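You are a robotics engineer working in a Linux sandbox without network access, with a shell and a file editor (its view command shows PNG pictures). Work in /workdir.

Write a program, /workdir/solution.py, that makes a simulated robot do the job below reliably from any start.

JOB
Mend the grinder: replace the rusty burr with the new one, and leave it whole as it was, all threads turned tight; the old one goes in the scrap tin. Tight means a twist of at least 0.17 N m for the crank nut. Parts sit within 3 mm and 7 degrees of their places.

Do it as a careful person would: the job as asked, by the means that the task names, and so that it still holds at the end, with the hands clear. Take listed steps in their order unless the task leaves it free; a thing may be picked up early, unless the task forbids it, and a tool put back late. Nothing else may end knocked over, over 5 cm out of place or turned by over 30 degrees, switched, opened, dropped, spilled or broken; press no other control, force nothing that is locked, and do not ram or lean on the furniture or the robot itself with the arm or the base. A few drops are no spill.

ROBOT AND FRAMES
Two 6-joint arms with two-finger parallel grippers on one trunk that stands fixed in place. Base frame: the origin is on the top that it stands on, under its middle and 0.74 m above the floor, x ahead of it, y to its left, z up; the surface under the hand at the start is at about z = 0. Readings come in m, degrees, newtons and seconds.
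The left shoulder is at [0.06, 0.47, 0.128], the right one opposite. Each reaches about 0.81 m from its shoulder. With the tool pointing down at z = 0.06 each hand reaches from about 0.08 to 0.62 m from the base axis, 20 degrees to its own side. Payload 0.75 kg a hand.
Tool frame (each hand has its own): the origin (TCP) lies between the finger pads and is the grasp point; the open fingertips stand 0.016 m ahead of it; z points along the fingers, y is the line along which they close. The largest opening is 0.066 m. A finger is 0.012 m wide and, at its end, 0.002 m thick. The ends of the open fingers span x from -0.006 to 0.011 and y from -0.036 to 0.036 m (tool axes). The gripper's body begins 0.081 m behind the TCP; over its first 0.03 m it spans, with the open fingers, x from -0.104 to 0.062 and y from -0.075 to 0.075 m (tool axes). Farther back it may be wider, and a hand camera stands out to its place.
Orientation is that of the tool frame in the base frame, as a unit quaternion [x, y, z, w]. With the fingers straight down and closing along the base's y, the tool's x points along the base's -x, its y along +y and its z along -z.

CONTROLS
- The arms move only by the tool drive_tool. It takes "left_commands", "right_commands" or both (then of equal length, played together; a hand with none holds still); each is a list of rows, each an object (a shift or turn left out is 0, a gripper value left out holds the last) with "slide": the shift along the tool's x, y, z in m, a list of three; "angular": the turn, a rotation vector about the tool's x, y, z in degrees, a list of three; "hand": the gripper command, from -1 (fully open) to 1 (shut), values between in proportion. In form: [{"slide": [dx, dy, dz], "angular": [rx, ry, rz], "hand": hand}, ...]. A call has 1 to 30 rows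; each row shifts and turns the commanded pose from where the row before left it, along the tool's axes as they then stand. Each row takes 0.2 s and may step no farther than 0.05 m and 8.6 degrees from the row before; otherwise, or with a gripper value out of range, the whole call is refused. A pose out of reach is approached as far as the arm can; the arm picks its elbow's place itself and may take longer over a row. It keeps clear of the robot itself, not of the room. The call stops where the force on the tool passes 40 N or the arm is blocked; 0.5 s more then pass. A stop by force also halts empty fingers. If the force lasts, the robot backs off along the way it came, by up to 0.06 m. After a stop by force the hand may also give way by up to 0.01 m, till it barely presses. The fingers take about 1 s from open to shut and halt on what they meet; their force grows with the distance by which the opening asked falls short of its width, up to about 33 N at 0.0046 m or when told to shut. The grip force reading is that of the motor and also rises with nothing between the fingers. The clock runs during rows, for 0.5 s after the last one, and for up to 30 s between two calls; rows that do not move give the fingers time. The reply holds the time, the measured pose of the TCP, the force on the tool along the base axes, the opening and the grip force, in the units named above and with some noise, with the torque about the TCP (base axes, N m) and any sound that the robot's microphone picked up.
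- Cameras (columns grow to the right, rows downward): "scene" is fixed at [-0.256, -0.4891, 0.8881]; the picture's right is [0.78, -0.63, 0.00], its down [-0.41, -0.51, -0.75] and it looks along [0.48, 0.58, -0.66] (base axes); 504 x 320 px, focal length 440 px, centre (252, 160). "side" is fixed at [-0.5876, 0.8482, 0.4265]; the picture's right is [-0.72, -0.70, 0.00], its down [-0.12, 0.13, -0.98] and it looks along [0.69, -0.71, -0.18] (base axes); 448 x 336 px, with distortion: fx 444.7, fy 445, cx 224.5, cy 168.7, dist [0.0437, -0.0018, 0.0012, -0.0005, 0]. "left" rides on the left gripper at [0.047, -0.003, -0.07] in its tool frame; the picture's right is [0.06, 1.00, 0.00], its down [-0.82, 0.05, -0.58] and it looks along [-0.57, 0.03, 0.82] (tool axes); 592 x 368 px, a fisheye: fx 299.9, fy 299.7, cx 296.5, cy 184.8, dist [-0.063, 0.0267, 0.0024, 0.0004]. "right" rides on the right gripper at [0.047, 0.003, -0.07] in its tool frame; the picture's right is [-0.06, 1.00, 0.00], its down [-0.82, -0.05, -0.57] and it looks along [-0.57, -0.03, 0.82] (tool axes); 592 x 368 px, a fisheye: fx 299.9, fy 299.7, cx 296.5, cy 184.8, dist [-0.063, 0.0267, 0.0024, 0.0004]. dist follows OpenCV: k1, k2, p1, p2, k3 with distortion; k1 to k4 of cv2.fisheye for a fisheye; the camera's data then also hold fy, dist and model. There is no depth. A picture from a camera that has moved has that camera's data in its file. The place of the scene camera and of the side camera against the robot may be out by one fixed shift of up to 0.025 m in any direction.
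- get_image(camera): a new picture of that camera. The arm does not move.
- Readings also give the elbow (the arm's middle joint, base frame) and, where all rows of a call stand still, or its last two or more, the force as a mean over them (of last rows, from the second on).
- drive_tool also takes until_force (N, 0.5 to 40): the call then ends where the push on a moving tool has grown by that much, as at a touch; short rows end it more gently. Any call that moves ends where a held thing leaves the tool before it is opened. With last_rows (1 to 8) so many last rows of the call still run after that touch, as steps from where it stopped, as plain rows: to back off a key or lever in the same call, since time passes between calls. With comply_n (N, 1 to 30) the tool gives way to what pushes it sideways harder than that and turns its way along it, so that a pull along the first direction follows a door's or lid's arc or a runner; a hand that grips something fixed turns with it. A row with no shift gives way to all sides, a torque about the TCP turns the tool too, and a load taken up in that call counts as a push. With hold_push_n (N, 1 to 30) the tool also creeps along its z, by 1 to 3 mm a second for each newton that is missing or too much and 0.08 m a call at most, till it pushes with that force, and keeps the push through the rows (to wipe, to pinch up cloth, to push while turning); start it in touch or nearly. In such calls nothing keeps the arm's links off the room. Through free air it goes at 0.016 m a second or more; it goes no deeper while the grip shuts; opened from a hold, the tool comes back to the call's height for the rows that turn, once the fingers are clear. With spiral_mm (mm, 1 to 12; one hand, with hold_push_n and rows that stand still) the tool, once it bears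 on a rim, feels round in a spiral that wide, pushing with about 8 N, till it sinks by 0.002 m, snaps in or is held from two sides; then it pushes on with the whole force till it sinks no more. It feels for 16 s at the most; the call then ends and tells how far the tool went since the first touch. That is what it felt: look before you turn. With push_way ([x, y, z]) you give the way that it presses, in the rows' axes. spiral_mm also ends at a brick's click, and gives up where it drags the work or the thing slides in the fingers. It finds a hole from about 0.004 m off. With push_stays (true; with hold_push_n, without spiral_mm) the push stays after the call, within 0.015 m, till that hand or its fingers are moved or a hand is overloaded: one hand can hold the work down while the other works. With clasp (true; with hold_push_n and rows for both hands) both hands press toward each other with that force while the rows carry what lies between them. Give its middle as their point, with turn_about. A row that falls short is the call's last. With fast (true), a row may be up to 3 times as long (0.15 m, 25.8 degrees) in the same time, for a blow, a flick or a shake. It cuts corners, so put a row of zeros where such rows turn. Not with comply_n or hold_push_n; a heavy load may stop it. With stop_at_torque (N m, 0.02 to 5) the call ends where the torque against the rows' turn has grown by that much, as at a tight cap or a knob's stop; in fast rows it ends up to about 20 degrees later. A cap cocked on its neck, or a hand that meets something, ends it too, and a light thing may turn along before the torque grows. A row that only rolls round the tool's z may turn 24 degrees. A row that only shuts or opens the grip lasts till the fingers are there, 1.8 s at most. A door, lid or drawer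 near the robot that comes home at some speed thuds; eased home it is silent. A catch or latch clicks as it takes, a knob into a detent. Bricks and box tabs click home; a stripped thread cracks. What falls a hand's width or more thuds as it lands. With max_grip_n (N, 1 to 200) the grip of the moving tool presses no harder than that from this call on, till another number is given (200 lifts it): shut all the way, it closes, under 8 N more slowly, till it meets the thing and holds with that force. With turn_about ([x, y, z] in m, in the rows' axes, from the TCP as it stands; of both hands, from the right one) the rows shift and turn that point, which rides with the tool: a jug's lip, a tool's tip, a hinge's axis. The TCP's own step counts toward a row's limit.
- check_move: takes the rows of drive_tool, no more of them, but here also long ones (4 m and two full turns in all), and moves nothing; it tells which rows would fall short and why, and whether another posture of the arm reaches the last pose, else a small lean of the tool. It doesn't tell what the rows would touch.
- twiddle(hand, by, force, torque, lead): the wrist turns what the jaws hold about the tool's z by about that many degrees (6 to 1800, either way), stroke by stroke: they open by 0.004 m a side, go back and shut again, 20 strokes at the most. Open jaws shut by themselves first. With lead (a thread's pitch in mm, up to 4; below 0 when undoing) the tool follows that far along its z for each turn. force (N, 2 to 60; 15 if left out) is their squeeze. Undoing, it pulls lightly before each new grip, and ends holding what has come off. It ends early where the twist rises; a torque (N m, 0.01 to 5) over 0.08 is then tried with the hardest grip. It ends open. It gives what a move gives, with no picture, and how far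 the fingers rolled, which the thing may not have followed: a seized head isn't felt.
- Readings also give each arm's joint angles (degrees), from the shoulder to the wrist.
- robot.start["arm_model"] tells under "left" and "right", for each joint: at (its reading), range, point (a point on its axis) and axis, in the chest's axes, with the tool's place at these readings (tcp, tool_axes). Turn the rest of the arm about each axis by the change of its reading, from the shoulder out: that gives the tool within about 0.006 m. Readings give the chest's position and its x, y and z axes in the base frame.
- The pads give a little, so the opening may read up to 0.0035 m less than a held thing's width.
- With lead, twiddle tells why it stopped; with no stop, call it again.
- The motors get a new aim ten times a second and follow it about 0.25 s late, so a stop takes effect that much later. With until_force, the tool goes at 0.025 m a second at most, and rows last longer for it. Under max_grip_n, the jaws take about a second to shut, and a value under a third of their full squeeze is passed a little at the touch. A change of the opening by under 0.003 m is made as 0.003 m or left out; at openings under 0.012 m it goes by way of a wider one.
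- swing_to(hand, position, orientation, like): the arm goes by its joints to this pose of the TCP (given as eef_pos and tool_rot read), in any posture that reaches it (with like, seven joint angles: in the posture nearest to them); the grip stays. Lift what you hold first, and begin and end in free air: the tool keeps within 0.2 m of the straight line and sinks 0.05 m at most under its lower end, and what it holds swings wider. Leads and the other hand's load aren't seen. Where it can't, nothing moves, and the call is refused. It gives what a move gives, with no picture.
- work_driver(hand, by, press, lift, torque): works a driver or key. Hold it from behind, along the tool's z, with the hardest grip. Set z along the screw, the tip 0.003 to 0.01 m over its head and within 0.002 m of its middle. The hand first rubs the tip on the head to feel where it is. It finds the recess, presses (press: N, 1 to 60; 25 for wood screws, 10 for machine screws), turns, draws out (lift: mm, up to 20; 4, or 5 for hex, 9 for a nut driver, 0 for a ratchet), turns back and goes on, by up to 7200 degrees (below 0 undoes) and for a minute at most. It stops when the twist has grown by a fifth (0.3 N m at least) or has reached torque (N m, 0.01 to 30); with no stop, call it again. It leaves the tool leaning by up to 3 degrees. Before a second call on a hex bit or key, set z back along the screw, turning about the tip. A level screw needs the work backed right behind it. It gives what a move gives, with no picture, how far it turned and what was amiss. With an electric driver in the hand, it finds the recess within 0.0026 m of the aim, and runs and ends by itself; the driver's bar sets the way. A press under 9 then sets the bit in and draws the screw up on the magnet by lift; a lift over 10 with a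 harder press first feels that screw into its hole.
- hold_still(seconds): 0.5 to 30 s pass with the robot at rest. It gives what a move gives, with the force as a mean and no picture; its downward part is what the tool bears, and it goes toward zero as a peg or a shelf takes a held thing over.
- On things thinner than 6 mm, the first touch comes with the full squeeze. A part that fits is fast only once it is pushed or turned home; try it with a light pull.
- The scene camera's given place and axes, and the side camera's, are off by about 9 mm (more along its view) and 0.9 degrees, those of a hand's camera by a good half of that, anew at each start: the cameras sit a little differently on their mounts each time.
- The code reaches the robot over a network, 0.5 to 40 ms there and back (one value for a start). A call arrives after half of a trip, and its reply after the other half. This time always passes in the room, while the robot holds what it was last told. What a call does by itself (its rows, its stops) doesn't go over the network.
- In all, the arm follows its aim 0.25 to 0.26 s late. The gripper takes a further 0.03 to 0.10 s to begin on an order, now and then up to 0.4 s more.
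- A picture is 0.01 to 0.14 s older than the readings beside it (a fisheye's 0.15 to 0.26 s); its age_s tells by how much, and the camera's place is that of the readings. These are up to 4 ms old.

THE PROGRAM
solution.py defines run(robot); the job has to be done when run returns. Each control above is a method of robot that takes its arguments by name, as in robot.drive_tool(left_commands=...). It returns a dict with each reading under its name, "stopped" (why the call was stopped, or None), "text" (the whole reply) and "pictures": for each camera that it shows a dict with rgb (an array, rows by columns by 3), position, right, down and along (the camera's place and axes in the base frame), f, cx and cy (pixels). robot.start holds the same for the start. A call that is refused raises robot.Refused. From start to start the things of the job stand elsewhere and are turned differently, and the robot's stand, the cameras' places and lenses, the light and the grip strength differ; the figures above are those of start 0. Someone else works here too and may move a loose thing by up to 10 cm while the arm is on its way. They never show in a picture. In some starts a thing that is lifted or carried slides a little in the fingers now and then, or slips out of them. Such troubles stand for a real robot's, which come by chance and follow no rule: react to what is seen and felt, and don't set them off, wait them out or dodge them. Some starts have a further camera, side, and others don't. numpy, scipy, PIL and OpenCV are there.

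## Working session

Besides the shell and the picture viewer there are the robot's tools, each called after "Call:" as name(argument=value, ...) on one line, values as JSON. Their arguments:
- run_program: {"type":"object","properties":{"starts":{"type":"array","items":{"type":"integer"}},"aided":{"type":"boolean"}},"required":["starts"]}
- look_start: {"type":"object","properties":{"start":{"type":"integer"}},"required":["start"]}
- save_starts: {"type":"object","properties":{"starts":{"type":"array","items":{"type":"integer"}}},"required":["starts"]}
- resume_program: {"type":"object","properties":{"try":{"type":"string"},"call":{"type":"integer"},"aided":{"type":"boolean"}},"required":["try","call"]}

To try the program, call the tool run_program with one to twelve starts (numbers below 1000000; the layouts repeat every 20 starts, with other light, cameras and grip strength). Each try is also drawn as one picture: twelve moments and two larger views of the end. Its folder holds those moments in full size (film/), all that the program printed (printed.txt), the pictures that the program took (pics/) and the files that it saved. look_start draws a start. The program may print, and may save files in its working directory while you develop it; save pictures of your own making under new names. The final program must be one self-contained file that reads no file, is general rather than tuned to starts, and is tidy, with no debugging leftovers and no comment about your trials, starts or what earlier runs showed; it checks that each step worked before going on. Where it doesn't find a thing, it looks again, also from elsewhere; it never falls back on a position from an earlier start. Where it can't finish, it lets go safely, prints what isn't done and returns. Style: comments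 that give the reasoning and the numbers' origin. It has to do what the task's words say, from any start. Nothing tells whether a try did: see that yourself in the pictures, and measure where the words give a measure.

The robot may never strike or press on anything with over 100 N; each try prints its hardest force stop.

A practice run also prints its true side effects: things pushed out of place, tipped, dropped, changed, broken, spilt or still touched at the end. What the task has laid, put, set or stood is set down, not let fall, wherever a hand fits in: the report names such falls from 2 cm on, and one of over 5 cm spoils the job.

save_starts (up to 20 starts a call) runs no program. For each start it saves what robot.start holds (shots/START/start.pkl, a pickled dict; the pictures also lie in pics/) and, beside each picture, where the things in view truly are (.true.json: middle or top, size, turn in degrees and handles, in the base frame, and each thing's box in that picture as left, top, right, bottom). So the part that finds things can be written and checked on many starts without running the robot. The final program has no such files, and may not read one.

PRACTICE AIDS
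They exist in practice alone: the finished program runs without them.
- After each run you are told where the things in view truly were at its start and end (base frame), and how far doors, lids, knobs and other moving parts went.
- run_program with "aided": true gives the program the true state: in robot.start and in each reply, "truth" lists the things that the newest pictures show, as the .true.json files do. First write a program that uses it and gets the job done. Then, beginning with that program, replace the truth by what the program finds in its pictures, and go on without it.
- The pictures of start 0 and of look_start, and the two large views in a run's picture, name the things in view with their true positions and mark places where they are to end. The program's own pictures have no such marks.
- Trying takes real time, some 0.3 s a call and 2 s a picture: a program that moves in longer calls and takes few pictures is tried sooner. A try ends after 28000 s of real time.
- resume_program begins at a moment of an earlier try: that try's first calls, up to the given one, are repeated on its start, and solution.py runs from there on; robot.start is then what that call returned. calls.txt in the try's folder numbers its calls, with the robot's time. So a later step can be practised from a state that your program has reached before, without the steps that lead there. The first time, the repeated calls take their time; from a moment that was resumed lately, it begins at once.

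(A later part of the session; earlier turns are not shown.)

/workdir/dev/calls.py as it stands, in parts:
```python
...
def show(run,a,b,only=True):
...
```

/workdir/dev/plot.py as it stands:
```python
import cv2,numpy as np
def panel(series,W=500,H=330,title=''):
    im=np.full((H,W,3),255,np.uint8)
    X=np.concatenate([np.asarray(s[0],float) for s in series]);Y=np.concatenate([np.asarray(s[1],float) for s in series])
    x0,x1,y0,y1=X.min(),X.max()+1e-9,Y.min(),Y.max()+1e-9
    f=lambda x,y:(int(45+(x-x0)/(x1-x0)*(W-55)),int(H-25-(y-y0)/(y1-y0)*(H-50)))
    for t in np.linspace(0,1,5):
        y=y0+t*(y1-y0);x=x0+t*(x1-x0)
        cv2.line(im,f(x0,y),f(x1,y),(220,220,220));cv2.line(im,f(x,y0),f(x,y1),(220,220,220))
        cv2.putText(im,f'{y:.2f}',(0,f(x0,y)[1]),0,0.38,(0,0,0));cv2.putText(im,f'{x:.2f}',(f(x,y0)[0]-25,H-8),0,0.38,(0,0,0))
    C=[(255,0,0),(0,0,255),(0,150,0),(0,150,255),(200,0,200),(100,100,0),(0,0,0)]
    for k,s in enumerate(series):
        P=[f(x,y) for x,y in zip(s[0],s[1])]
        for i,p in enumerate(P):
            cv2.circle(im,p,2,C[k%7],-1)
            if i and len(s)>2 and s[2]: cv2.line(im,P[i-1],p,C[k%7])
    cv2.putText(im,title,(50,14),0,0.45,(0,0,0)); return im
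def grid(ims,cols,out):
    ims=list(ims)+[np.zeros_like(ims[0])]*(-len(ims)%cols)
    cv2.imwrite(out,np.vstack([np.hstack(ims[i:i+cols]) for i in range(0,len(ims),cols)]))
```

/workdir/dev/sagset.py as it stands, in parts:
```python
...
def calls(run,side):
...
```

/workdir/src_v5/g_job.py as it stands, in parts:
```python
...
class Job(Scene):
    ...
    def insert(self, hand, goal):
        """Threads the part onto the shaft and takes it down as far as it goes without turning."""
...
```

```bash
cd /workdir && cat src/b_vision.py src/e_room.py
```

```text
# ---------------------------------------------------------------- pictures

# Colour of each material as log(r/g), log(g/b) and log brightness, then their spreads, in a
# picture that is balanced on the table top.
COLOURS = {
    "table": ((0.12, 0.29, 5.10), (0.045, 0.07, 0.25)),
    "wood": ((0.41, 0.50, 4.60), (0.09, 0.13, 0.42)),
    "green": ((-0.50, 0.36, 3.75), (0.25, 0.18, 0.55)),
    "brass": ((0.33, 1.40, 4.30), (0.13, 0.40, 0.60)),
    "black": ((0.09, 0.10, 3.75), (0.09, 0.11, 0.42)),
    "red": ((1.35, 0.12, 4.20), (0.35, 0.18, 0.45)),
    "rust": ((0.49, 0.28, 3.95), (0.09, 0.09, 0.45)),
    "steel": ((0.06, 0.08, 5.00), (0.07, 0.09, 0.42)),
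}
# Steel takes the colour of what it mirrors, so any edge will do for it.
LOOSE = ("any", "steel")


def sample(image, pixels):
    grid = np.asarray(pixels, np.float32).reshape(len(pixels), -1, 2)
    values = cv2.remap(image, grid[..., 0], grid[..., 1], cv2.INTER_LINEAR,
                       borderMode=cv2.BORDER_REPLICATE)
    return values.reshape(*np.shape(pixels)[:-1], *image.shape[2:])


class View:
    """One picture with its lens, and for each material how well each pixel matches it."""

    def __init__(self, picture):
        raw = np.asarray(picture["rgb"], np.float32)
        self.height, self.width = raw.shape[:2]
        self.focal = np.array([picture["f"], picture.get("fy", picture["f"])])
        self.centre = np.array([picture["cx"], picture["cy"]])
        self.dist = np.asarray(picture.get("dist", np.zeros(5)), float)
        self.fisheye = picture.get("model") == "fisheye"
        self.T = pose(picture["position"],
                      square_up([picture["right"], picture["down"], picture["along"]]))
        self.rgb = cv2.GaussianBlur(raw, (0, 0), 0.6)
        logs = np.log(self.rgb + 8)
        colour = np.dstack([logs[..., 0] - logs[..., 1], logs[..., 1] - logs[..., 2],
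                            np.log(self.rgb.mean(2) + 8)])
        table = np.float32(COLOURS["table"][0])
        on_table = (np.abs(colour - table) < (0.13, 0.14, 0.45)).all(2) & (raw.max(2) < 252)
        if on_table.mean() > 0.04:
            colour -= np.median(colour[on_table], 0) - table
        self.colour = colour
        like = {name: np.exp(-0.5 * (((colour - np.float32(mean)) / np.float32(spread)) ** 2)
                             .sum(2)) / np.float32(np.prod(spread))
                for name, (mean, spread) in COLOURS.items()}
        total = sum(like.values()) + 0.02
        self.like = {name: value / total for name, value in like.items()}
        self.blurred = {name: cv2.GaussianBlur(like, (0, 0), 1.5) for name, like in self.like.items()}
        self.hidden = np.zeros(raw.shape[:2], np.uint8)

    def project(self, points):
        """Pixels of points given in the camera's frame."""
        X, k = np.asarray(points, float), self.dist
        if self.fisheye:
            r = np.hypot(X[..., 0], X[..., 1]) + 1e-12
            t = np.minimum(np.arctan2(r, X[..., 2]), 1.5)
            t2 = t * t
            bent = t * (1 + t2 * (k[0] + t2 * (k[1] + t2 * (k[2] + t2 * k[3]))))
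            return X[..., :2] * (bent / r)[..., None] * self.focal + self.centre
        xy = X[..., :2] / np.maximum(X[..., 2:], 1e-3)
        r2 = np.minimum((xy ** 2).sum(-1, keepdims=True), 2)
        return xy * (1 + r2 * (k[0] + r2 * k[1])) * self.focal + self.centre

    def rays(self, pixels):
        """Unit rays in the camera's frame."""
        xy, k = (np.asarray(pixels, float) - self.centre) / self.focal, self.dist
        t = r = np.linalg.norm(xy, axis=-1, keepdims=True) + 1e-12
        for _ in range(6):
            t2 = t * t
            higher = t2 * (k[2] + t2 * k[3]) if self.fisheye else 0
            t = r / (1 + t2 * (k[0] + t2 * (k[1] + higher)))
        if not self.fisheye:
            t = np.arctan(t)
        return np.concatenate([xy / r * np.sin(t), np.cos(t)], -1)

    def shows(self, pixels, margin=4):
        inside = ((pixels > margin) & (pixels < (self.width - 1 - margin,
                                                 self.height - 1 - margin))).all(-1)
        return inside & (sample(self.hidden, pixels) == 0)

    def match(self, stuff, points):
        """How much the picture looks like a material at points of the room, and which it shows."""
        pixels = self.project(apply(inv(self.T), points))
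        shown = self.shows(pixels)
        return sample(self.like[stuff], pixels) * shown, shown


# ---------------------------------------------------------------- solids and their outlines

class Lathe:
    """A profile of (radius, height) points in mm, swept round an upright axis. rims are the
    points that make an edge. Those of a sharp solid show even against its own material."""

    def __init__(self, stuff, profile, rims=None, at=(0, 0), sharp=False):
        self.stuff, self.sharp, self.profile = stuff, sharp, np.array(profile, float) * MM
        self.rims = range(len(profile)) if rims is None else rims
        self.at = np.array([*at, 0]) * MM
        self.centre = self.at + self.profile[:, 1].mean() * UP
        self.hull = self.at + np.array([r * toward(a) + z * UP for r, z in self.profile
                                        for a in np.arange(0, 6.2, 0.4 if r > 0.015 else 1)])

    def hit(self, eye, rays):
        o, (dx, dy, dz) = eye - self.at, rays.T
        best = np.full(len(rays), np.inf)
        with np.errstate(divide="ignore", invalid="ignore"):
            for (r0, z0), (r1, z1) in zip(self.profile[:-1], self.profile[1:]):
                if z0 == z1:
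                    t = (z0 - o[2]) / dz
                    r = np.hypot(o[0] + t * dx, o[1] + t * dy)
                    best = np.where((t > 0) & (t < best) & ((r - r0) * (r - r1) <= 0), t, best)
                    continue
                slope = (r1 - r0) / (z1 - z0)
                r = r0 + slope * (o[2] - z0)
                a = dx * dx + dy * dy - (slope * dz) ** 2
                b = o[0] * dx + o[1] * dy - r * slope * dz
                root = np.sqrt(b * b - a * (o[0] ** 2 + o[1] ** 2 - r * r))
                for t in ((-b - root) / a, (-b + root) / a):
                    z = o[2] + t * dz
                    best = np.where((t > 0) & (t < best) & ((z - z0) * (z - z1) <= 0), t, best)
        return best

    def edges(self, eye, step):
        """Points and tangents of the rims, and of the flanks where the sight grazes them."""
        o, points, tangents = eye - self.at, [np.zeros((0, 3))], [np.zeros((0, 3))]
        for r, z in self.profile[list(self.rims)]:
            a = np.linspace(0, 2 * np.pi, max(16, int(2 * np.pi * r / step)), endpoint=False)
            points.append(np.c_[r * np.cos(a), r * np.sin(a), np.full(len(a), z)])
            tangents.append(np.c_[-np.sin(a), np.cos(a), 0 * a])
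        for (r0, z0), (r1, z1) in zip(self.profile[:-1], self.profile[1:]):
            if abs(z1 - z0) < 2 * MM:
                continue
            graze = (r0 + (r1 - r0) / (z1 - z0) * (o[2] - z0)) / (math.hypot(*o[:2]) + 1e-9)
            if abs(graze) > 0.98:
                continue
            count = max(1, int(abs(z1 - z0) / step))
            for side in (-1, 1):
                out = toward(math.atan2(o[1], o[0]) + side * math.acos(graze))
                a, b = r0 * out + z0 * UP, r1 * out + z1 * UP
                points.append(a + np.outer((np.arange(count) + 0.5) / count, b - a))
                tangents.append(np.tile((b - a) / np.linalg.norm(b - a), (count, 1)))
        return np.vstack(points) + self.at, np.vstack(tangents)


class Box:
    """A block between the given x, y and z limits in mm."""

    def __init__(self, stuff, x, y, z, sharp=False):
        self.stuff, self.sharp = stuff, sharp
        self.low, self.high = np.array([x, y, z], float).T * MM
        self.centre = (self.low + self.high) / 2
        self.hull = np.stack(np.meshgrid(*[np.linspace(a, b, 2 + int((b - a) / 0.02)) for a, b
                                           in zip(self.low, self.high)]), -1).reshape(-1, 3)

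    def hit(self, eye, rays):
        with np.errstate(divide="ignore", invalid="ignore"):
            a, b = (self.low - eye) / rays, (self.high - eye) / rays
        near, far = np.minimum(a, b).max(1), np.maximum(a, b).min(1)
        return np.where((near <= far) & (near > 0), near, np.inf)

    def edges(self, eye, step):
        points, tangents = [], []
        for i, j, k in ((0, 1, 2), (1, 2, 0), (2, 0, 1)):
            length = self.high[i] - self.low[i]
            count = int(length / step)
            for a in (self.low, self.high):
                for b in (self.low, self.high):
                    line = np.zeros((count, 3))
                    line[:, i] = self.low[i] + (np.arange(count) + 0.5) / max(count, 1) * length
                    line[:, j], line[:, k] = a[j], b[k]
                    points.append(line)
                    tangents.append(np.tile(np.eye(3)[i], (count, 1)))
        return np.vstack(points), np.vstack(tangents)


def cast(items, rays):
    """Depth and index (-1: none) of the first of the (solid, pose) items that each ray meets."""
    depths = np.array([solid.hit(inv(T)[:3, 3], rays @ T[:3, :3]) for solid, T in items])
    first = depths.min(0)
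    return first, np.where(np.isfinite(first), depths.argmin(0), -1)


# Edge points in the camera's frame, their pixels, outward normals and the material within.
Outline = namedtuple("Outline", "points pixels normals stuff")


def normals_of(view, points, tangents):
    pixels = view.project(points)
    along = view.project(points + 1e-4 * tangents) - pixels
    along /= np.linalg.norm(along, axis=1, keepdims=True) + 1e-12
    return pixels, np.c_[along[:, 1], -along[:, 0]]


def outline(view, solids, T, others=(), spacing=5):
    """Visible edges of solids at pose T where the material changes; others may hide them."""
    eye = inv(T)[:3, 3]
    step = spacing * np.linalg.norm(eye - solids[0].centre) / view.focal[0]
    found = [solid.edges(eye, step) for solid in solids]
    owner = np.concatenate([np.full(len(points), i) for i, (points, _) in enumerate(found)])
    points = apply(T, np.vstack([points for points, _ in found]))
    pixels, normals = normals_of(view, points, np.vstack([t for _, t in found]) @ T[:3, :3].T)
    keep = view.shows(pixels)
    if not keep.any():
        return Outline(*[np.zeros((0, n)) for n in (3, 2, 2)], np.zeros(0, str))
    owner, points, pixels, normals = owner[keep], points[keep], pixels[keep], normals[keep]
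    items = [(solid, T) for solid in solids] + list(others)
    depth, index = cast(items, view.rays(np.vstack([pixels, pixels + normals, pixels - normals])))
    depth, (_, ahead, behind) = depth[:len(pixels)], np.split(index, 3)
    flip = (ahead == owner) & (behind != owner)
    normals[flip] *= -1
    inner, outer = np.where(flip, ahead, behind), np.where(flip, behind, ahead)
    stuff = np.array([solid.stuff for solid, _ in items] + ["none"])
    covered = np.linalg.norm(points, axis=1) - depth
    border = ((covered < 4 * MM) & (inner == owner) & (stuff[inner] != stuff[outer])
              & (stuff[inner] != "mirror"))
    crease = (covered < MM) & np.array([solid.sharp for solid in solids])[owner]
    keep = np.r_[np.flatnonzero(border), np.flatnonzero(crease)]
    # Edges that are seen one upon another count once.
    keep = keep[np.unique(pixels[keep] // 3 @ (1, 1000), return_index=True)[1]]
    return Outline(points[keep], pixels[keep], normals[keep],
                   np.where(border, stuff[inner], "any")[keep])


# ---------------------------------------------------------------- fitting outlines to a picture

def find_edges(view, edge, reach):
    """How far along each normal the material ends (pixels), and how sure that is (0 to 1)."""
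    s = np.arange(-reach - 2, reach + 2.01, 0.5)
    across = np.c_[-edge.normals[:, 1], edge.normals[:, 0]]
    grid = (edge.pixels[:, None, None] + s[None, :, None, None] * edge.normals[:, None, None]
            + np.array([-1, 0, 1])[None, None, :, None] * across[:, None, None])
    rgb = sample(view.rgb, grid).mean(2)
    like = np.zeros(rgb.shape[:2])
    for stuff in set(edge.stuff):
        mine = edge.stuff == stuff
        like[mine] = -s / 8 if stuff in LOOSE else sample(view.like[stuff], grid[mine]).mean(2)
    change = np.linalg.norm(rgb[:, 2:] - rgb[:, :-2], axis=2)[:, 2:-2]
    inner, s = change[:, 1:-1], s[4:-4]
    contrast = inner / (rgb.mean(2)[:, 4:-4] + 20)
    score = (((inner >= change[:, :-2]) & (inner > change[:, 2:]))
             * np.clip(like[:, :-8] - like[:, 8:], 0, 1) * np.minimum(contrast / 0.12, 1)
             * (1 + 0.3 * np.minimum(contrast, 1)) * (1 - 0.3 * (s / reach) ** 2))
    rows, best = np.arange(len(score)), score.argmax(1)
    a, b, c = (change[rows, best + i] for i in range(3))
    score = score[rows, best]
    return (s[best] + np.clip(0.25 * (a - c) / np.minimum(a - 2 * b + c, -1e-6), -0.5, 0.5),
            np.minimum(score / 0.5, 1) * (score > 0.12))


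def best_shift(view, edge, reach):
    """The shift in pixels that lays an outline best over its materials, and how well it lies."""
    steps = np.linspace(-reach, reach, 2 * int(reach / 2.5) + 1) * (reach >= 2.5)
    shifts = np.stack(np.meshgrid(steps, steps), -1).reshape(-1, 2)
    total = np.zeros(len(shifts))
    for stuff in set(edge.stuff) - {"any"}:
        mine = np.flatnonzero(edge.stuff == stuff)
        some, like = mine[::max(1, len(mine) // 60)], view.blurred[stuff]
        at, out = edge.pixels[some][:, None] + shifts, 3 * edge.normals[some][:, None]
        total += len(mine) ** 0.5 * (sample(like, at - out) - sample(like, at + out)).mean(0)
    return shifts[total.argmax()], total.max()


# A fitted pose, its information matrix (shift and turn of the frame that was fitted), the share of
# the outline that the picture bears out, the number of such points, and whether that is proof.
Fit = namedtuple("Fit", "T info share count sure")
NO_FIT = Fit(np.eye(4), np.zeros((6, 6)), 0.0, 0, False)


def fit(view, outline_at, guess, spread, about, shift=0, reaches=(9, 6, 4, 3, 2, 2)):
    """Moves a pose (in the camera's frame) till its outline lies on the picture's edges.

    spread is how far the guess is trusted, as shifts and turns of the frame "about" that rides
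    on the thing; with shift, the outline is first sought that many pixels round the guess.
    """
    start = T = guess @ about
    prior = np.diag(1 / np.square(spread))
    for reach in ([None] if shift else []) + list(reaches):
        edge = outline_at(T @ inv(about))
        if len(edge.pixels) < 12:
            return NO_FIT
        slope = np.stack([((view.project(edge.points + 1e-5 * axis) - edge.pixels)
                           * edge.normals).sum(1) / 1e-5 for axis in T[:3, :3].T], 1)
        J = np.c_[slope, np.cross(apply(inv(T), edge.points), slope)]
        if reach is None:
            off, sure, reach = edge.normals @ best_shift(view, edge, shift)[0], 1.0, 1000
        else:
            off, sure = find_edges(view, edge, reach)
        back, step = gap(np.eye(4), inv(T) @ start), np.zeros(6)
        for _ in range(5):
            # Neighbouring points share their errors, so each counts as good to one pixel.
            weight = sure / (1 + ((off - J @ step) / max(0.5, reach / 4)) ** 2)
            info = J.T @ (J * weight[:, None])
            step = np.linalg.solve(info + prior, J.T @ (weight * off) + prior @ back)
        T = T @ moved(np.eye(4), step)
    good = (sure > 0) & (np.abs(off - J @ step) < 1.2)
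    # Where any edge will do, print and clutter bear out more of a short outline by chance.
    chance = 0.55 + 0.17 * np.isin(edge.stuff, LOOSE).mean() * min(1, 140 / len(good))
    return Fit(T @ inv(about), info, good.mean(), int(good.sum()),
               good.mean() > chance and good.sum() >= 16)


# ---------------------------------------------------------------- finding things

def table_grid(cell):
    x, y = np.meshgrid(np.arange(-0.15, 0.75, cell), np.arange(-0.7, 0.7, cell), indexing="ij")
    return np.dstack([x, y, 0 * x])


def disc(radius, cell):
    n = math.ceil(radius / cell)
    return np.hypot(*np.mgrid[-n:n + 1, -n:n + 1]) * cell


def places_of(view, blob, height, count=6):
    """Places at which the picture, seen as a map at some height, shows a blob."""
    cell = max(2 * MM, blob.outer / 12)
    grid = table_grid(cell) + height * UP
    like, shown = (np.float32(a) for a in view.match(blob.stuff, grid))
    r = disc(2.1 * blob.outer, cell)

    def mean(inner, outer):
        mask = (r >= inner) & (r <= outer)
        mask = np.float32(mask / mask.sum())
        return cv2.filter2D(like, -1, mask) / np.maximum(cv2.filter2D(shown, -1, mask), 0.7)

    score = mean(blob.inner, blob.outer) - 1.5 * mean(1.6 * blob.outer, 2.1 * blob.outer)
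    for _ in range(count):
        i, j = np.unravel_index(score.argmax(), score.shape)
        if score[i, j] < 0.15:
            return
        score[np.linalg.norm(grid - grid[i, j], axis=2) < 1.5 * blob.outer] = 0
        yield grid[i, j]


def guesses(view, thing, blob, place, level):
    """For each way a thing can rest on a level, the turns that lay its outline best round its
    blob, seen toward place. From one turn tried to the next it moves by about 7 pixels."""
    eye = view.T[:3, 3]
    pixel = np.linalg.norm(place - eye) / view.focal[0]
    extent = np.linalg.norm(thing.hull - blob.centre, axis=1).max()
    step = np.clip(7 * pixel / extent, 4 * DEG, 20 * DEG)
    for rest in thing.rests:
        height = apply(thing.lying(level * UP, rest), blob.centre)[2]
        at = eye + (place - eye) * (height - eye[2]) / (place[2] - eye[2])
        period = thing.period if abs(rest[2, 2]) > 0.99 else 2 * math.pi
        poses = [pose(at, rot(yaw * UP) @ rest) @ pose(-blob.centre)
                 for yaw in np.linspace(0, period, 1 + int(period / step), endpoint=False)]
        scores = np.array([best_shift(view, outline(view, thing.solids, inv(view.T) @ T),
                                      (4 * MM + 0.1 * extent) / pixel)[1] for T in poses])
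        peaks = scores * (scores >= np.maximum(np.roll(scores, 1), np.roll(scores, -1)))
        yield from (poses[i] for i in np.argsort(-peaks)[:3] if peaks[i] > 0)


def identify(view, thing, poses, others=()):
    """The best fit from any of the poses: resting as guessed, or leaning on something."""
    def refit(T, tilt=0.6, **options):
        return measure(view, thing, T, (8, 8, 3, tilt, tilt, 10), others,
                       about=inv(T) @ pose(thing.centre(T)), **options)

    fits = sorted((refit(T, shift=18) for T in poses), key=evidence, reverse=True)
    fits = [found for found in fits[:3] if found.count]
    if not fits or len(thing.rests) == 1:
        return fits[0] if fits else NO_FIT
    fits = [refit(turned(view, thing, found.T, others))
            if thing.marks and abs(found.T[2, 2]) > 0.9 else found for found in fits]
    best = max(fits, key=evidence)
    leaning = max((refit(found.T, 15) for found in fits), key=evidence)
    return leaning if evidence(leaning) > 1.15 * evidence(best) else best


def turned(view, part, T, others):
    """A ring fits nearly as well at any turn. So its marks, the ears or the bar, are turned till
    those of their edges that a turn shifts meet the most contrast. In doubt the turn stays."""
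    T, steps = inv(view.T) @ T, np.arange(-2, 3)[:, None]
    hiding = ([(solid, T) for solid in part.solids if solid not in part.marks]
              + [(solid, inv(view.T) @ P) for other, P in others for solid in other.solids])

    def contrast(pixels, across):
        rgb = sample(view.rgb, pixels[:, None] + steps * across[:, None])
        return np.linalg.norm(rgb[:, 2:] - rgb[:, :-2], axis=2).max(1) / (rgb.mean((1, 2)) + 20)

    def score(turn):
        edge = outline(view, part.marks, T @ upright(0, 0, 0, turn), hiding, spacing=3)
        if not len(edge.pixels):
            return 0.5 * (turn == 0)
        along = edge.normals[:, ::-1] * (1, -1)
        shifted = normals_of(view, edge.points, np.cross(T[:3, 2], edge.points - T[:3, 3]))[1]
        gain = np.clip(contrast(edge.pixels, edge.normals) - contrast(edge.pixels, along), -0.5, 0.5)
        return gain @ np.abs((shifted * along).sum(1)) + 0.5 * (turn == 0)

    return view.T @ T @ upright(0, 0, 0, max(np.arange(-90, 90, 3) * DEG, key=score))


def measure(view, thing, guess, spread, others=(), solids=None, about=None, **options):
    """Fits a thing near the pose guess; others are (thing, pose) pairs that may hide it."""
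    eye = inv(view.T)
    hiding = [(solid, eye @ T) for other, T in others for solid in other.solids]
    spread = np.array(spread) * np.repeat([MM, DEG], 3)
    found = fit(view, lambda T: outline(view, solids or thing.solids, T, hiding, spacing=4),
                eye @ guess, spread, thing.middle if about is None else about, **options)
    trace(view, thing, solids or thing.solids, hiding, guess, found)  #D
    return found._replace(T=view.T @ found.T)


def evidence(found):
    """Edge points that bear a fit out, less half as many as do not."""
    return found.count * (1.5 - 0.5 / max(found.share, 0.01))


# ---------------------------------------------------------------- where there is room

class Room:
    """Maps of the table: the heights of what stands on it, and where it was seen to be bare."""

    CELL = 5 * MM
    # Room kept round obstacles, sideways and above: at the least, and by choice.
    MARGINS = ((7 * MM, 3 * MM), (25 * MM, 18 * MM))

    def __init__(self, shoulders):
        self.grid = table_grid(self.CELL)
        # A mast stands in the middle, and each arm on a low eight-sided plate.
        self.robot = np.float32(self.within((0, 0), 0.06))
        sides = np.array([toward(angle * DEG) for angle in range(0, 360, 45)]).T
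        for shoulder in shoulders:
            plate = ((self.grid - shoulder) @ sides).max(2) < 0.102
            self.robot += 0.012 * plate + 0.18 * self.within(shoulder, 0.065)
        # Till the leaflet is found, its height may be met anywhere.
        self.leaflet = np.full_like(self.robot, 0.265)

    def within(self, place, radius):
        return np.linalg.norm(self.grid[..., :2] - place[:2], axis=2) < radius

    def cells(self, points):
        cells = np.round((points[..., :2] - self.grid[0, 0, :2]) / self.CELL).astype(int)
        return np.clip(cells, 0, np.array(self.robot.shape) - 1)

    def at(self, chart, points):
        cells = self.cells(points)
        return chart[cells[..., 0], cells[..., 1]]

    def heights(self, things):
        heights = np.maximum(self.robot, self.leaflet)
        for thing in things:
            for solid in thing.solids:
                points, layer = apply(thing.T, solid.hull), np.zeros_like(heights)
                cv2.fillConvexPoly(layer, cv2.convexHull(np.int32(self.cells(points)[:, ::-1])),
                                   float(points[:, 2].max()))
                heights = np.maximum(heights, layer)
        return heights

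    def floors(self, things):
        """For each of the margins, the height that any point of the hand has to stay above."""
        heights = self.heights(things)
        return [cv2.dilate(np.where(heights > TIN_FLOOR + 3 * MM, heights + above, -1).astype(np.float32),
                           np.uint8(disc(beside, self.CELL) <= beside + MM))
                for beside, above in self.MARGINS]

    def depths(self, floors, hand, T, points):
        """How far the tool at T has to rise to clear each floor; the forearm counts too."""
        wrist, elbow = hand.links(T)
        side = 0.03 * toward(hand.bearing(wrist) + math.pi / 2)
        arm = np.linspace(wrist, elbow, 16) - 0.035 * UP
        points = np.vstack([apply(T, points), arm, arm + side, arm - side])
        return np.array([(self.at(floor, points) - points[:, 2]).max() for floor in floors])

    def bare(self, view):
        """Where a picture shows the table top, and which cells it shows at all."""
        like, shown = view.match("table", self.grid)
        return cv2.medianBlur(np.float32(like), 3) > 0.5, shown

    def find_leaflet(self, views, near):
        """The leaflet is an easel 0.42 m wide: find its foot line, with table before it and
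        paper behind it. From there it rises to 0.265 m within 0.09 m and is 0.195 m deep."""
        table = np.any([self.bare(view)[0] for view in views], 0)
        paper = np.any([view.match("steel", self.grid)[0] > 0.5 for view in views], 0) & ~table
        chart = np.float32(paper) - table
        x, y = np.mgrid[-45:46, -45:46] * self.CELL
        best = (0.3, None, None)
        for yaw in np.arange(-60, 61, 2) * DEG:
            depth, along = x * math.cos(yaw) + y * math.sin(yaw), y * math.cos(yaw) - x * math.sin(yaw)
            mask = np.sign(depth) * (np.abs(depth) < 0.03) * (np.abs(along) < 0.21)
            score = cv2.filter2D(chart, -1, np.float32(mask / np.abs(mask).sum()),
                                 borderType=cv2.BORDER_CONSTANT) * self.within(near, 0.33)
            if score.max() > best[0]:
                best = (score.max(), self.grid.reshape(-1, 3)[score.argmax()], yaw)
        _, foot, yaw = best
        say("leaflet", best[0], foot, yaw and yaw / DEG)  #D
        if foot is None:
            return False
        depth, along = (self.grid - foot) @ toward(yaw), (self.grid - foot) @ toward(yaw + math.pi / 2)
        self.leaflet = np.float32(np.clip(depth * 0.265 / 0.09, 0.01, 0.265)
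                                  * ((depth > -5 * MM) & (depth < 0.2) & (np.abs(along) < 0.22)))
        return True

    def route(self, floors, hand, goal, points):
        """The shortest way to goal: straight or bowed to a side, and lifted over what is below.
        A load is raised before it goes across, so that it is never swung toward a thing."""
        start, best = hand.T, (math.inf, None)
        line = goal[:3, 3] - start[:3, 3]
        turn = abs(hand.roll_at(goal) - hand.roll_at(start))
        shares = np.linspace(0, 1, 3 + int(max(np.linalg.norm(line) / 0.012, turn / (5 * DEG))))
        straight = [hand.between(start, goal, share) for share in shares]
        aside = toward(math.atan2(line[1], line[0]) + math.pi / 2)
        for bow in (0, 0.06, -0.06, 0.12, -0.12, 0.2, -0.2):
            poses = [pose(bow * math.sin(math.pi * s) * aside) @ T for s, T in zip(shares, straight)]
            least, wanted = np.array([self.depths(floors, hand, T, points) for T in poses]).T
            lowest = np.array([apply(T, points)[:, 2].min() for T in poses])
            least, wanted = np.maximum(least, -lowest), np.maximum(wanted, 0.018 - lowest)
            most = np.array([hand.headroom(T) for T in poses])
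            lifts = taut(shares, np.clip(wanted, 0, 0.3))
            if hand.load:
                level = np.array([T[2, 3] for T in poses])
                lifts = np.maximum.accumulate((level + lifts)[::-1])[::-1] - level
            lifts = np.minimum(lifts, most)
            poses = [raised(T, lift) for T, lift in zip(poses, lifts)]
            if (least > lifts).any():
                continue
            poses.append(goal)
            places = np.array([T[:3, 3] for T in [start] + poses])
            cost = (np.linalg.norm(np.diff(places, axis=0), axis=1).sum() + abs(bow)
                    + 10 * np.clip(wanted - lifts, 0, 0.03).max())
            best = min(best, (cost, poses), key=lambda option: option[0])
        return best[1]


def taut(x, y):
    """The heights of a string pulled tight over the points (x, y)."""
    corners = []
    for point in zip(x, y):
        while len(corners) > 1:
            (x0, y0), (x1, y1) = corners[-2:]
            if (y1 - y0) * (point[0] - x0) > (point[1] - y0) * (x1 - x0):
                break
            corners.pop()
        corners.append(point)
    return np.interp(x, *zip(*corners))
```

```bash
cd /workdir && ls runs | tail -12; sed -n '/===== screw the crank nut tight/,$p' runs/033_start55/out.txt | cut -c1-220 | head -80; echo; grep -n "SETBACK" runs/033_start*/out.txt | cut -c1-200
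```

```text
031_start50
032_start50
033_start44
033_start50
033_start52
033_start53
033_start54
033_start55
033_start56
033_start57
033_start58
033_start59
[442 p57 678s] ===== screw the crank nut tight
[442 p57 678s] checkpoint 8 call 442
[445 p58 683s]     known crank nut 0.89 62
[445 p58 683s]   note crank nut at [129.3 138.9   4.6] yaw -18.0 tilt 0.0 | truth@445 [126. 138.   7.] yaw 53.0 tilt 0
[445 p58 683s] plan crank nut seat left 0.12 turn -60 lean 0 seat 0
[449 p59 687s]     known crank nut 0.93 51
[449 p59 687s]   note crank nut at [129.3 139.5   4.6] yaw -18.0 tilt 0.0 | truth@449 [126. 138.   7.] yaw 53.0 tilt 0
[452 p60 690s]     known crank nut 0.81 63
[452 p60 690s]   note crank nut at [130.4 138.    1.6] yaw -18.0 tilt 0.0 | truth@452 [126. 138.   7.] yaw 53.0 tilt 0
[459 p60 697s]   stopped: stopped in row 1 (left hand): the force on the tool passed its limit at 43 N (the readings are from after the 
[460 p60 698s] SETBACK the left arm stopped in row 1 (left hand): the force on the tool passed its limit at 43 N (the readings are from after the stop); the commanded pose is now the measured one
[463 p60 702s] plan crank nut seat left 0.53 turn -75 lean 0 seat 0
[467 p61 706s]     known crank nut 0.91 48
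[467 p61 706s]   note crank nut at [129.2 139.4   5.3] yaw -18.0 tilt 0.0 | truth@467 [126. 138.   7.] yaw 53.0 tilt 0
[470 p62 709s]     known crank nut 0.77 58
[470 p62 709s]     blob [0.13 0.14 0.01] 0.83 68 0
[470 p62 709s]   note crank nut at [130.  137.8   1.8] yaw -18.0 tilt 0.0 | truth@470 [126. 138.   7.] yaw 53.0 tilt 0
[476 p62 715s]   stopped: stopped in row 1 (left hand): the force on the tool passed its limit at 42 N (the readings are from after the 
[477 p62 716s] SETBACK the left arm stopped in row 1 (left hand): the force on the tool passed its limit at 42 N (the readings are from after the stop); the commanded pose is now the measured one
[480 p62 720s] plan crank nut seat left 0.98 turn -120 lean 0 seat 0
[484 p63 725s]     known crank nut 0.98 60
[484 p63 725s]   note crank nut at [129.3 139.2   6.1] yaw -18.0 tilt 0.0 | truth@484 [126. 138.   7.] yaw 53.0 tilt 0
[487 p64 728s]     known crank nut 0.91 71
[487 p64 728s]   note crank nut at [129.5 139.6   6.1] yaw -18.0 tilt 0.0 | truth@487 [126. 138.   7.] yaw 53.0 tilt 0
[491 p64 733s]   at grip [-0.73 -0.06  0.33  0.19  0.21 -0.53]
[495 p65 736s]   weigh crank nut [ 0.38  0.14 -0.47  0.21 -0.6  -0.08] 0.97 61
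[499 p66 748s]   calibrate left [ 0.32 -0.17  0.97  0.58  0.31  0.23] 0.86 136
[499 p66 748s]   weigh crank nut [ 0.04  0.03  0.06 -0.13  0.22 -0.02] 0.95 60
[499 p66 748s]   over gate [-0.24  0.69 26.7   0.26 -0.26 -0.16] at [298.3  51.8 214.7] yaw 44.9 tilt 0.4 | truth@499 [294.  51. 216.] yaw 117.0 tilt 1
[501 p66 751s]     creep [ 0.08 -0.81 15.68  0.08  0.13  0.01] 0.0 [  4.7 -10.7   3.7]
[502 p66 751s]     creep [ 0.67 -0.77 15.88 -0.02  0.08  0.06] 1.2 [ 4.5 -9.8  2.3]
[503 p66 752s]     creep [ 0.73 -0.45 12.5   0.14  0.14  0.08] 0.0 [ 4.9 -9.9  3.6]
[504 p66 753s]     creep [ 0.81 -0.45 12.5   0.01  0.09  0.09] 2.0 [  4.6 -10.5   5.5]
[505 p66 754s]     creep [ 0.81 -0.28 12.48 -0.06  0.03  0.1 ] 4.0 [ 1.2 -3.7  1.4]
[506 p66 754s]     creep [ 1.04  0.05 12.45 -0.03 -0.01  0.12] 6.0 [ 3.2 -8.4  4.4]
[507 p66 755s]     creep [ 0.64  0.48 10.13 -0.11 -0.13  0.17] 0.0 [ 2.  -7.   2.8]
[508 p66 756s]     creep [ 0.84  0.18  8.74 -0.14 -0.14  0.18] 0.0 [ 1.6 -5.5  3.4]
[509 p66 757s]     creep [ 0.24 -0.05  7.26 -0.22  0.09  0.18] 0.0 [ 2.  -4.5  2.5]
[510 p66 757s]     creep [ 0.36 -0.1   6.88 -0.22  0.08  0.19] 0.6 [ 1.8 -4.8  3. ]
[511 p66 758s]     creep [ 0.32  0.38  5.67 -0.13  0.21  0.22] 0.0 [ 2.2 -5.1  6. ]
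[512 p66 759s]     creep [ 0.29  0.4   5.61 -0.38  0.11  0.23] 1.9 [ 2.7 -7.1  9.2]
[513 p66 760s]     creep [ 0.31  0.47  5.57 -0.48  0.    0.23] 3.9 [ 3.1 -6.3  9.1]
[514 p66 760s]     creep [ 0.28  0.5   5.59 -0.95 -0.27 -0.17] 5.9 [ 2.9 -6.3 11. ]
[515 p66 761s]     creep [ 0.26  0.61  5.56 -1.05 -0.3  -0.16] 7.9 [ 2.8 -5.9 12. ]
[515 p66 761s]   home [ 0.26  0.61  5.56 -1.05 -0.3  -0.16] at [298.8  51.5 193.6] yaw 44.9 tilt 1.1 | truth@515 [295.  50. 194.] yaw 117.0 tilt 0
[516 p66 766s]   stroke -14 -160 0.09 0.0232
[520 p66 773s]   bite at 5.6 [  0.16  -0.04 205.39] 0.0236
[522 p66 784s]   stroke 160 -159 0.1 0.0236
[527 p66 791s]   bite at 4.7 [  0.09   0.51 205.68] 0.0236
[529 p66 802s]   stroke 160 -159 0.07 0.0236
[533 p66 809s]   bite at 3.8 [  0.58  -1.63 205.46] 0.0232
[535 p66 820s]   stroke 160 -159 0.11 0.0232
[542 p66 830s]   bite at 2.9 [ -0.14   1.23 201.84] 0.0239
[544 p66 842s]   stroke 160 -159 0.1 0.0239
[548 p66 849s]   bite at 2.1 [  0.02   0.64 201.63] 0.0236
[550 p66 861s]   stroke 160 -159 0.12 0.0236
[555 p66 868s]   bite at 1.2 [  0.53  -1.48 201.16] 0.0236
[557 p66 880s]   stroke 161 -158 0.12 0.0232
[562 p66 888s]   bite at 0.3 [  0.32   0.25 200.94] 0.0239
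[563 p66 893s]   stopped: stopped in row 14 (left hand): the torque grew by the amount asked; the commanded pose is now the measured one
[564 p66 893s]   stroke 161 60 0.02 0.0239
[568 p66 898s]   bite at 0.0 [  0.49  -0.35 198.31] 0.0239
[578 p66 909s]   not tight 0.1 [0.   0.16 0.2  0.21 0.25 0.2  0.15 0.12 0.09 0.05 0.04] 0.0236
[583 p66 914s]   bite at 0.0 [  0.82  -1.09 198.16] 0.0239
[593 p66 925s]   not tight 0.1 [0.   0.24 0.21 0.18 0.13 0.09 0.09 0.09 0.16 0.24 0.25] 0.0232
[599 p66 931s]   bite at 0.0 [  0.09   0.27 197.38] 0.0236
[606 p66 939s]   tight 0.1 [0.   0.14 0.02 0.09 0.13 0.2  0.23 0.33] 0.0232
[612 p67 945s]   calibrate left [-1.4   0.85 -1.28 -0.26 -0.55  0.09] 0.77 201
[612 p67 945s]   mounted crank nut [ 0.33  0.17  0.64 -1.19 -0.47  0.  ] 1.0 at [298.3  51.6 188.6] yaw -100.4 tilt 1.1 | truth@612 [295.  50. 189.] yaw 116.0 tilt 0
[612 p67 945s] ===== see that all is in its place
[612 p67 945s] checkpoint 9 call 612
[614 p68 947s]   calibrate left [ 0.3  -0.22 -0.33  0.12  0.18 -0.03] 0.9 85
[614 p68 947s]   mounted hopper [-0.45 -0.81 -0.04 -0.96  0.59  3.58] 0.88 at [298.1  51.1 138. ] yaw 3.7 tilt 1.1 | truth@614 [294.  50. 138.] yaw 3.0 tilt 0
[616 p69 948s]   calibrate left [-0.02 -0.    0.13 -0.46 -0.52  0.23] 0.84 208
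[616 p69 948s]   mounted crank [ 0.28  0.18  0.74  0.9   0.57 -0.09] 0.9 at [298.7   8.8 189.1] yaw -0.0 tilt 1.1 | truth@616 [295.   8. 189.] yaw 0.0 tilt 0
[618 p70 950s]   calibrate left [ 0.13 -0.13 -0.16 -0.33 -0.32  0.3 ] 0.81 199
[618 p70 950s]   mounted crank nut [ 0.44  0.11  0.94 -1.38 -0.36  0.  ] 0.95 at [298.4  51.5 188.9] yaw -100.4 tilt 1.2 | truth@618 [295.  50. 189.] yaw 116.0 tilt 0
[622 p71 960s]     known rusty burr 0.86 140
[622 p71 960s]   note rusty burr at [ 294.6 -215.1   14.3] yaw -30.8 tilt 0.0 | truth@622 [ 291. -216.   15.] yaw -30.0 tilt 0
[623 p71 964s] END 0 964.5

runs/033_start44/out.txt:101:[142 p20 290s] SETBACK the crank slipped out of the fingers
runs/033_start44/out.txt:260:[372 p47 593s] SETBACK the left hand has no clear way to [0.47 0.17 0.07]
runs/033_start44/out.txt:263:[379 p48 601s] SETBACK the left hand has no clear way to [0.47 0.17 0.07]
runs/033_start53/out.txt:171:[258 p37 454s] SETBACK the new burr does not lie as it did
runs/033_start53/out.txt:212:[317 p42 526s] SETBACK the new burr does not go on
runs/033_start53/out.txt:253:[383 p49 600s] SETBACK the hopper slipped out of the fingers
runs/033_start53/out.txt:368:[550 p70 856s] SETBACK the crank nut does not lie as it did
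runs/033_start54/out.txt:229:[319 p39 496s] SETBACK the new burr does not go on
runs/033_start55/out.txt:135:[220 p31 382s] SETBACK the fingers did not close on the rusty burr
runs/033_start55/out.txt:203:[315 p45 526s] SETBACK the hopper does not lie as it did
runs/033_start55/out.txt:299:[460 p60 698s] SETBACK the left arm stopped in row 1 (left hand): the force on the tool passed its limit at 43 N (the readings are from after the stop); the commanded pose
runs/033_start55/out.txt:307:[477 p62 716s] SETBACK the left arm stopped in row 1 (left hand): the force on the tool passed its limit at 42 N (the readings are from after the stop); the commanded pose
runs/033_start56/out.txt:279:[396 p53 613s] SETBACK the crank does not lie as it did
runs/033_start57/out.txt:201:[299 p42 494s] SETBACK the hopper does not lie as it did
runs/033_start57/out.txt:394:[552 p53 733s] SETBACK the crank does not go on
runs/033_start57/out.txt:452:[624 p55 791s] SETBACK the crank does not go on
runs/033_start59/out.txt:159:[246 p36 404s] SETBACK the new burr does not lie as it did
```

```bash
cd /workdir && python3 dev/calls.py 033_start55 449 462 | cut -c1-250; cat dev/zoom.py | head -40; python3 dev/zoom.py 033_start55:58,59,61,63 "crank nut"
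```

```text
"""zoom.py run pics name [half]: crops round the best fit of a thing"""
import sys; sys.path.insert(0,'/workdir/dev')
from load import *
ims=[]
name=sys.argv[2]; S=int(sys.argv[3]) if len(sys.argv)>3 else 400
for spec in sys.argv[1].split('+'):
    run,idx=spec.split(':'); P=pictures(run); F=list(stream(f'/workdir/runs/{run}/fits.pkl'))
    for i in map(int,idx.split(',')):
        fs=[f for f in F if f['pic']==i and f['name']==name and len(f['px'])]
        if not fs: print('none',i); continue
        f=max(fs,key=lambda f:f['count']*(1.5-0.5/max(f['share'],.01))); v=View(P[i][0])
        lo,hi=f['px'].min(0),f['px'].max(0); px=(lo+hi)/2; half=(hi-lo).max()*0.65+4; s=S/2/half
        M=np.array([[-s,0,S/2+s*px[0]],[0,-s,S/2+s*px[1]]])
        im=cv2.warpAffine(np.ascontiguousarray(P[i][0]['rgb'][:,:,::-1]),M,(S,S),flags=cv2.INTER_CUBIC)
        for u,g in zip(f['px'],f['good']): cv2.circle(im,tuple(np.round((M@np.r_[u,1])*8).astype(int)),10,(255,255,0) if g else (255,0,255),-1,cv2.LINE_AA,3)
        cv2.putText(im,f"{run[4:]} {i} {f['share']:.2f}/{f['count']}",(3,14),0,0.5,(0,255,255),1); ims.append(im)
grid(ims,1600//S,'/workdir/v/a.png')
```

View /workdir/v/a.png

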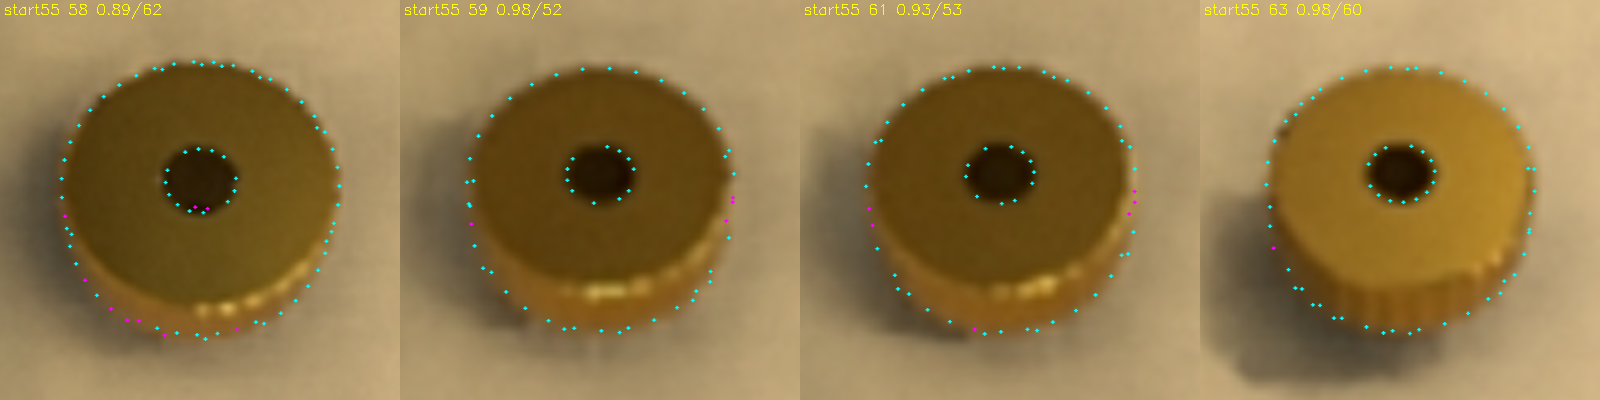

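```bash
cd /workdir && cat dev/calls.py; sed -n 1,80p dev/load.py; ls dev
```

```text
import sys; sys.path.insert(0,'/workdir/dev')
from load import *
import pickle, numpy as np
np.set_printoptions(suppress=True,precision=1,linewidth=200)
def show(run,a,b,only=True):
    f=open(f'/workdir/runs/{run}/log.pkl','rb'); i=0; last=None
    while True:
        try: n,k,r=pickle.load(f)
        except EOFError: break
        if a<=i<=b:
            side='left' if 'left_commands' in k or k.get('hand')=='left' else 'right'
            rows=k.get(side+'_commands',[])
            t=[t for t in r.get('truth') or [] if t['name']=='crank nut']
            t=t and (t[0].get('centre'),t[0].get('yaw'),t[0].get('tilt'))
            if side+'_eef_pos' in r and (t!=last or r[side+'_gripper_width']<0.03 or not only):
                s=np.sum([x.get('slide',[0,0,0]) for x in rows],0)*1000 if rows else 0
                an=np.sum([x.get('angular',[0,0,0]) for x in rows],0)[2] if rows else 0
                print(i,side[0],n[:5],len(rows),s,round(an),'|',np.array(r[side+'_eef_pos'])*1000,r[side+'_joint angles'][6],r[side+'_wrist_force'],r[side+'_ft_torque'],r[side+'_gripper_width'],t,(r.get('stopped') or '')[:60])
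            last=t or last
        i+=1
if __name__=='__main__': show(sys.argv[1],int(sys.argv[2]),int(sys.argv[3]))
import glob,pickle,sys
import numpy as np
np.set_printoptions(suppress=True,precision=2,linewidth=200)
exec(compile(open('/workdir/dev/debug.py').read()+''.join(open(f).read() for f in sorted(glob.glob('/workdir/src/*.py'))),'core','exec'))
from plot import grid
def draw(view,sets,s=2,crop=None,gain=1,text=None):
    im=cv2.resize(np.clip(view.rgb[:,:,::-1]*gain,0,255).astype(np.uint8),None,fx=s,fy=s,interpolation=cv2.INTER_CUBIC)
    for uv,c in sets:
        for u in uv: cv2.circle(im,tuple(np.round(((u+0.5)*s-0.5)*8).astype(int)),8,c,-1,cv2.LINE_AA,3)
    if view.fisheye: im=im[::-1,::-1]
    if crop: im=im[int(crop[1]*s):int(crop[3]*s),int(crop[0]*s):int(crop[2]*s)]
    im=np.ascontiguousarray(im)
    if text: cv2.putText(im,text,(3,14),0,0.5,(0,255,255),1)
    return im
def marks(view,edge):
    if len(edge.pixels)==0: return []
    off,sure=find_edges(view,edge,2); g=(sure>0)&(np.abs(off)<1.2)
    return [(edge.pixels[g],(255,255,0)),(edge.pixels[~g],(255,0,255))]
def shots(path,cam=None):
    L=pickle.load(open(path+'/log.pkl','rb')); out=[]; last=L[0][2]
    for n,k,r in L:
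        if n=='note' : continue
        if 'left_eef_pos' in r: last=r
        if n=='get_image' and (cam is None or k['camera']==cam): out.append((View(r['pictures'][k['camera']]),last,k['camera'],r.get('truth')))
    return L[0][2],out
def read_pose(r,cam): return pose(r[cam+'_eef_pos'],Rotation.from_quat(r[cam+'_tool_rot']).as_matrix())

def stream(path):
    f=open(path,'rb')
    while True:
        try: yield pickle.load(f)
        except (EOFError,pickle.UnpicklingError): return
def pictures(run):
    out=[None]; last=None
    for n,k,r in stream(f'/workdir/runs/{run}/log.pkl'):
        if 'left_eef_pos' in r: last=r
        if n=='get_image': out.append((r['pictures'][k['camera']],k['camera'],last,r.get('truth')))
    return out
__pycache__
ba.py
brief.sh
cal.py
calls.py
creepstat.py
debug.py
dims.py
drops.py
ed.py
exp.py
exp_check.py
exp_creep.py
exp_drop.py
exp_spiral.py
fing.py
fing2.py
gate.py
gatefit.py
gateset.pkl
gateset.py
geo.py
hopinsp.py
hopyaw.py
idtest.py
kin.py
lag.py
lags.py
lagspan.py
lj.py
load.py
motion.py
mountset.pkl
mountset.py
mounttest.py
nutend.py
nutfit.py
nutset.pkl
nutset.py
nutturns.py
p.pkl
plot.py
sagset.py
spottest.py
stats.py
t1.py
trace.py
truthat.py
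turnrows.pkl
turnscore.py
turnset.pkl
turnset.py
turntest.py
vis.py
weighset.pkl
weighset.py
weightest.py
zoom.py
```

```bash
cd /workdir && python3 - <<'E'
import sys; sys.path.insert(0,'dev')
import calls
calls.show('033_start55',449,462,only=False)
E
python3 dev/zoom.py 033_start55:60,62,64 "crank nut" 500
```

```text
450 l drive 6 [-57.6  -3.2  53.2] 1 | [130.5 137.7  47.6] 1.4 [0.1, 5.9, 0.1] [0.07, 0.1, -0.06] 0.0661 ([0.126, 0.138, 0.007], -37.0, 0) 
451 r hold_ 0 0 0 | [ 280.6 -469.1  320.5] -0.4 [-1.1, -0.3, -0.3] [-0.01, 0.02, -0.04] 0.0661 ([0.126, 0.138, 0.007], -37.0, 0) 
453 l drive 2 [ 5.5  3.9 14.9] 0 | [131.5 135.8  36.7] 1.3 [0.2, -1.8, 2.6] [0.06, 0.05, 0.13] 0.0661 ([0.126, 0.138, 0.007], -37.0, 0) 
454 l drive 1 [0 0 0] 0 | [133.5 136.6  36.2] 0.7 [-0.2, 0.0, 2.2] [-0.02, 0.02, -0.02] 0.0479 ([0.126, 0.138, 0.007], -37.0, 0) 
455 l drive 5 [ 0.3 -5.8 21.9] 0 | [132.6 136.9  16.3] 1.3 [0.7, -0.5, 9.3] [0.06, 0.24, -0.16] 0.0479 ([0.126, 0.138, 0.007], -37.0, 0) 
456 l drive 1 [ 0.5 -1.6  4.1] 1 | [132.4 136.8  16.3] 0.8 [2.2, 2.4, 17.4] [0.15, 0.39, 0.01] 0.0475 ([0.126, 0.138, 0.007], -37.0, 0) 
457 l drive 1 [ 0.6 -1.5  4.2] 0 | [132.3 136.9  16.3] 0.8 [1.8, 5.1, 26.7] [0.29, 0.67, -0.03] 0.0475 ([0.126, 0.138, 0.007], -37.0, 0) 
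458 l drive 1 [ 0.6 -1.4  4.3] 0 | [132.3 136.9  16.3] 0.7 [2.0, 11.1, 36.4] [0.3, 1.03, -0.25] 0.0475 ([0.126, 0.138, 0.007], -37.0, 0) 
459 l drive 1 [ 0.6 -1.3  4.3] 0 | [132.5 136.9  16.2] 0.6 [0.8, -0.4, 1.4] [0.1, -0.03, 0.02] 0.0479 ([0.126, 0.138, 0.007], -37.0, 0) stopped in row 1 (left hand): the force on the tool passed i
460 l swing 0 0 0 | [132.6 136.9  16.2] 0.6 [0.2, -0.2, 7.0] [0.07, 0.15, 0.03] 0.0479 ([0.126, 0.138, 0.007], -37.0, 0) 
461 l drive 1 [-5.1 -6.9  3.4] 0 | [132.4 136.9  16.2] 0.6 [0.5, 14.4, 21.8] [-0.12, 0.47, -0.32] 0.0475 ([0.126, 0.138, 0.007], -37.0, 0) 
462 l drive 1 [0 0 0] 0 | [140.3 138.9  16.5] 0.6 [5.0, 15.3, 21.6] [-0.22, 0.6, -0.38] 0.0642 ([0.126, 0.138, 0.007], -37.0, 0) 
```

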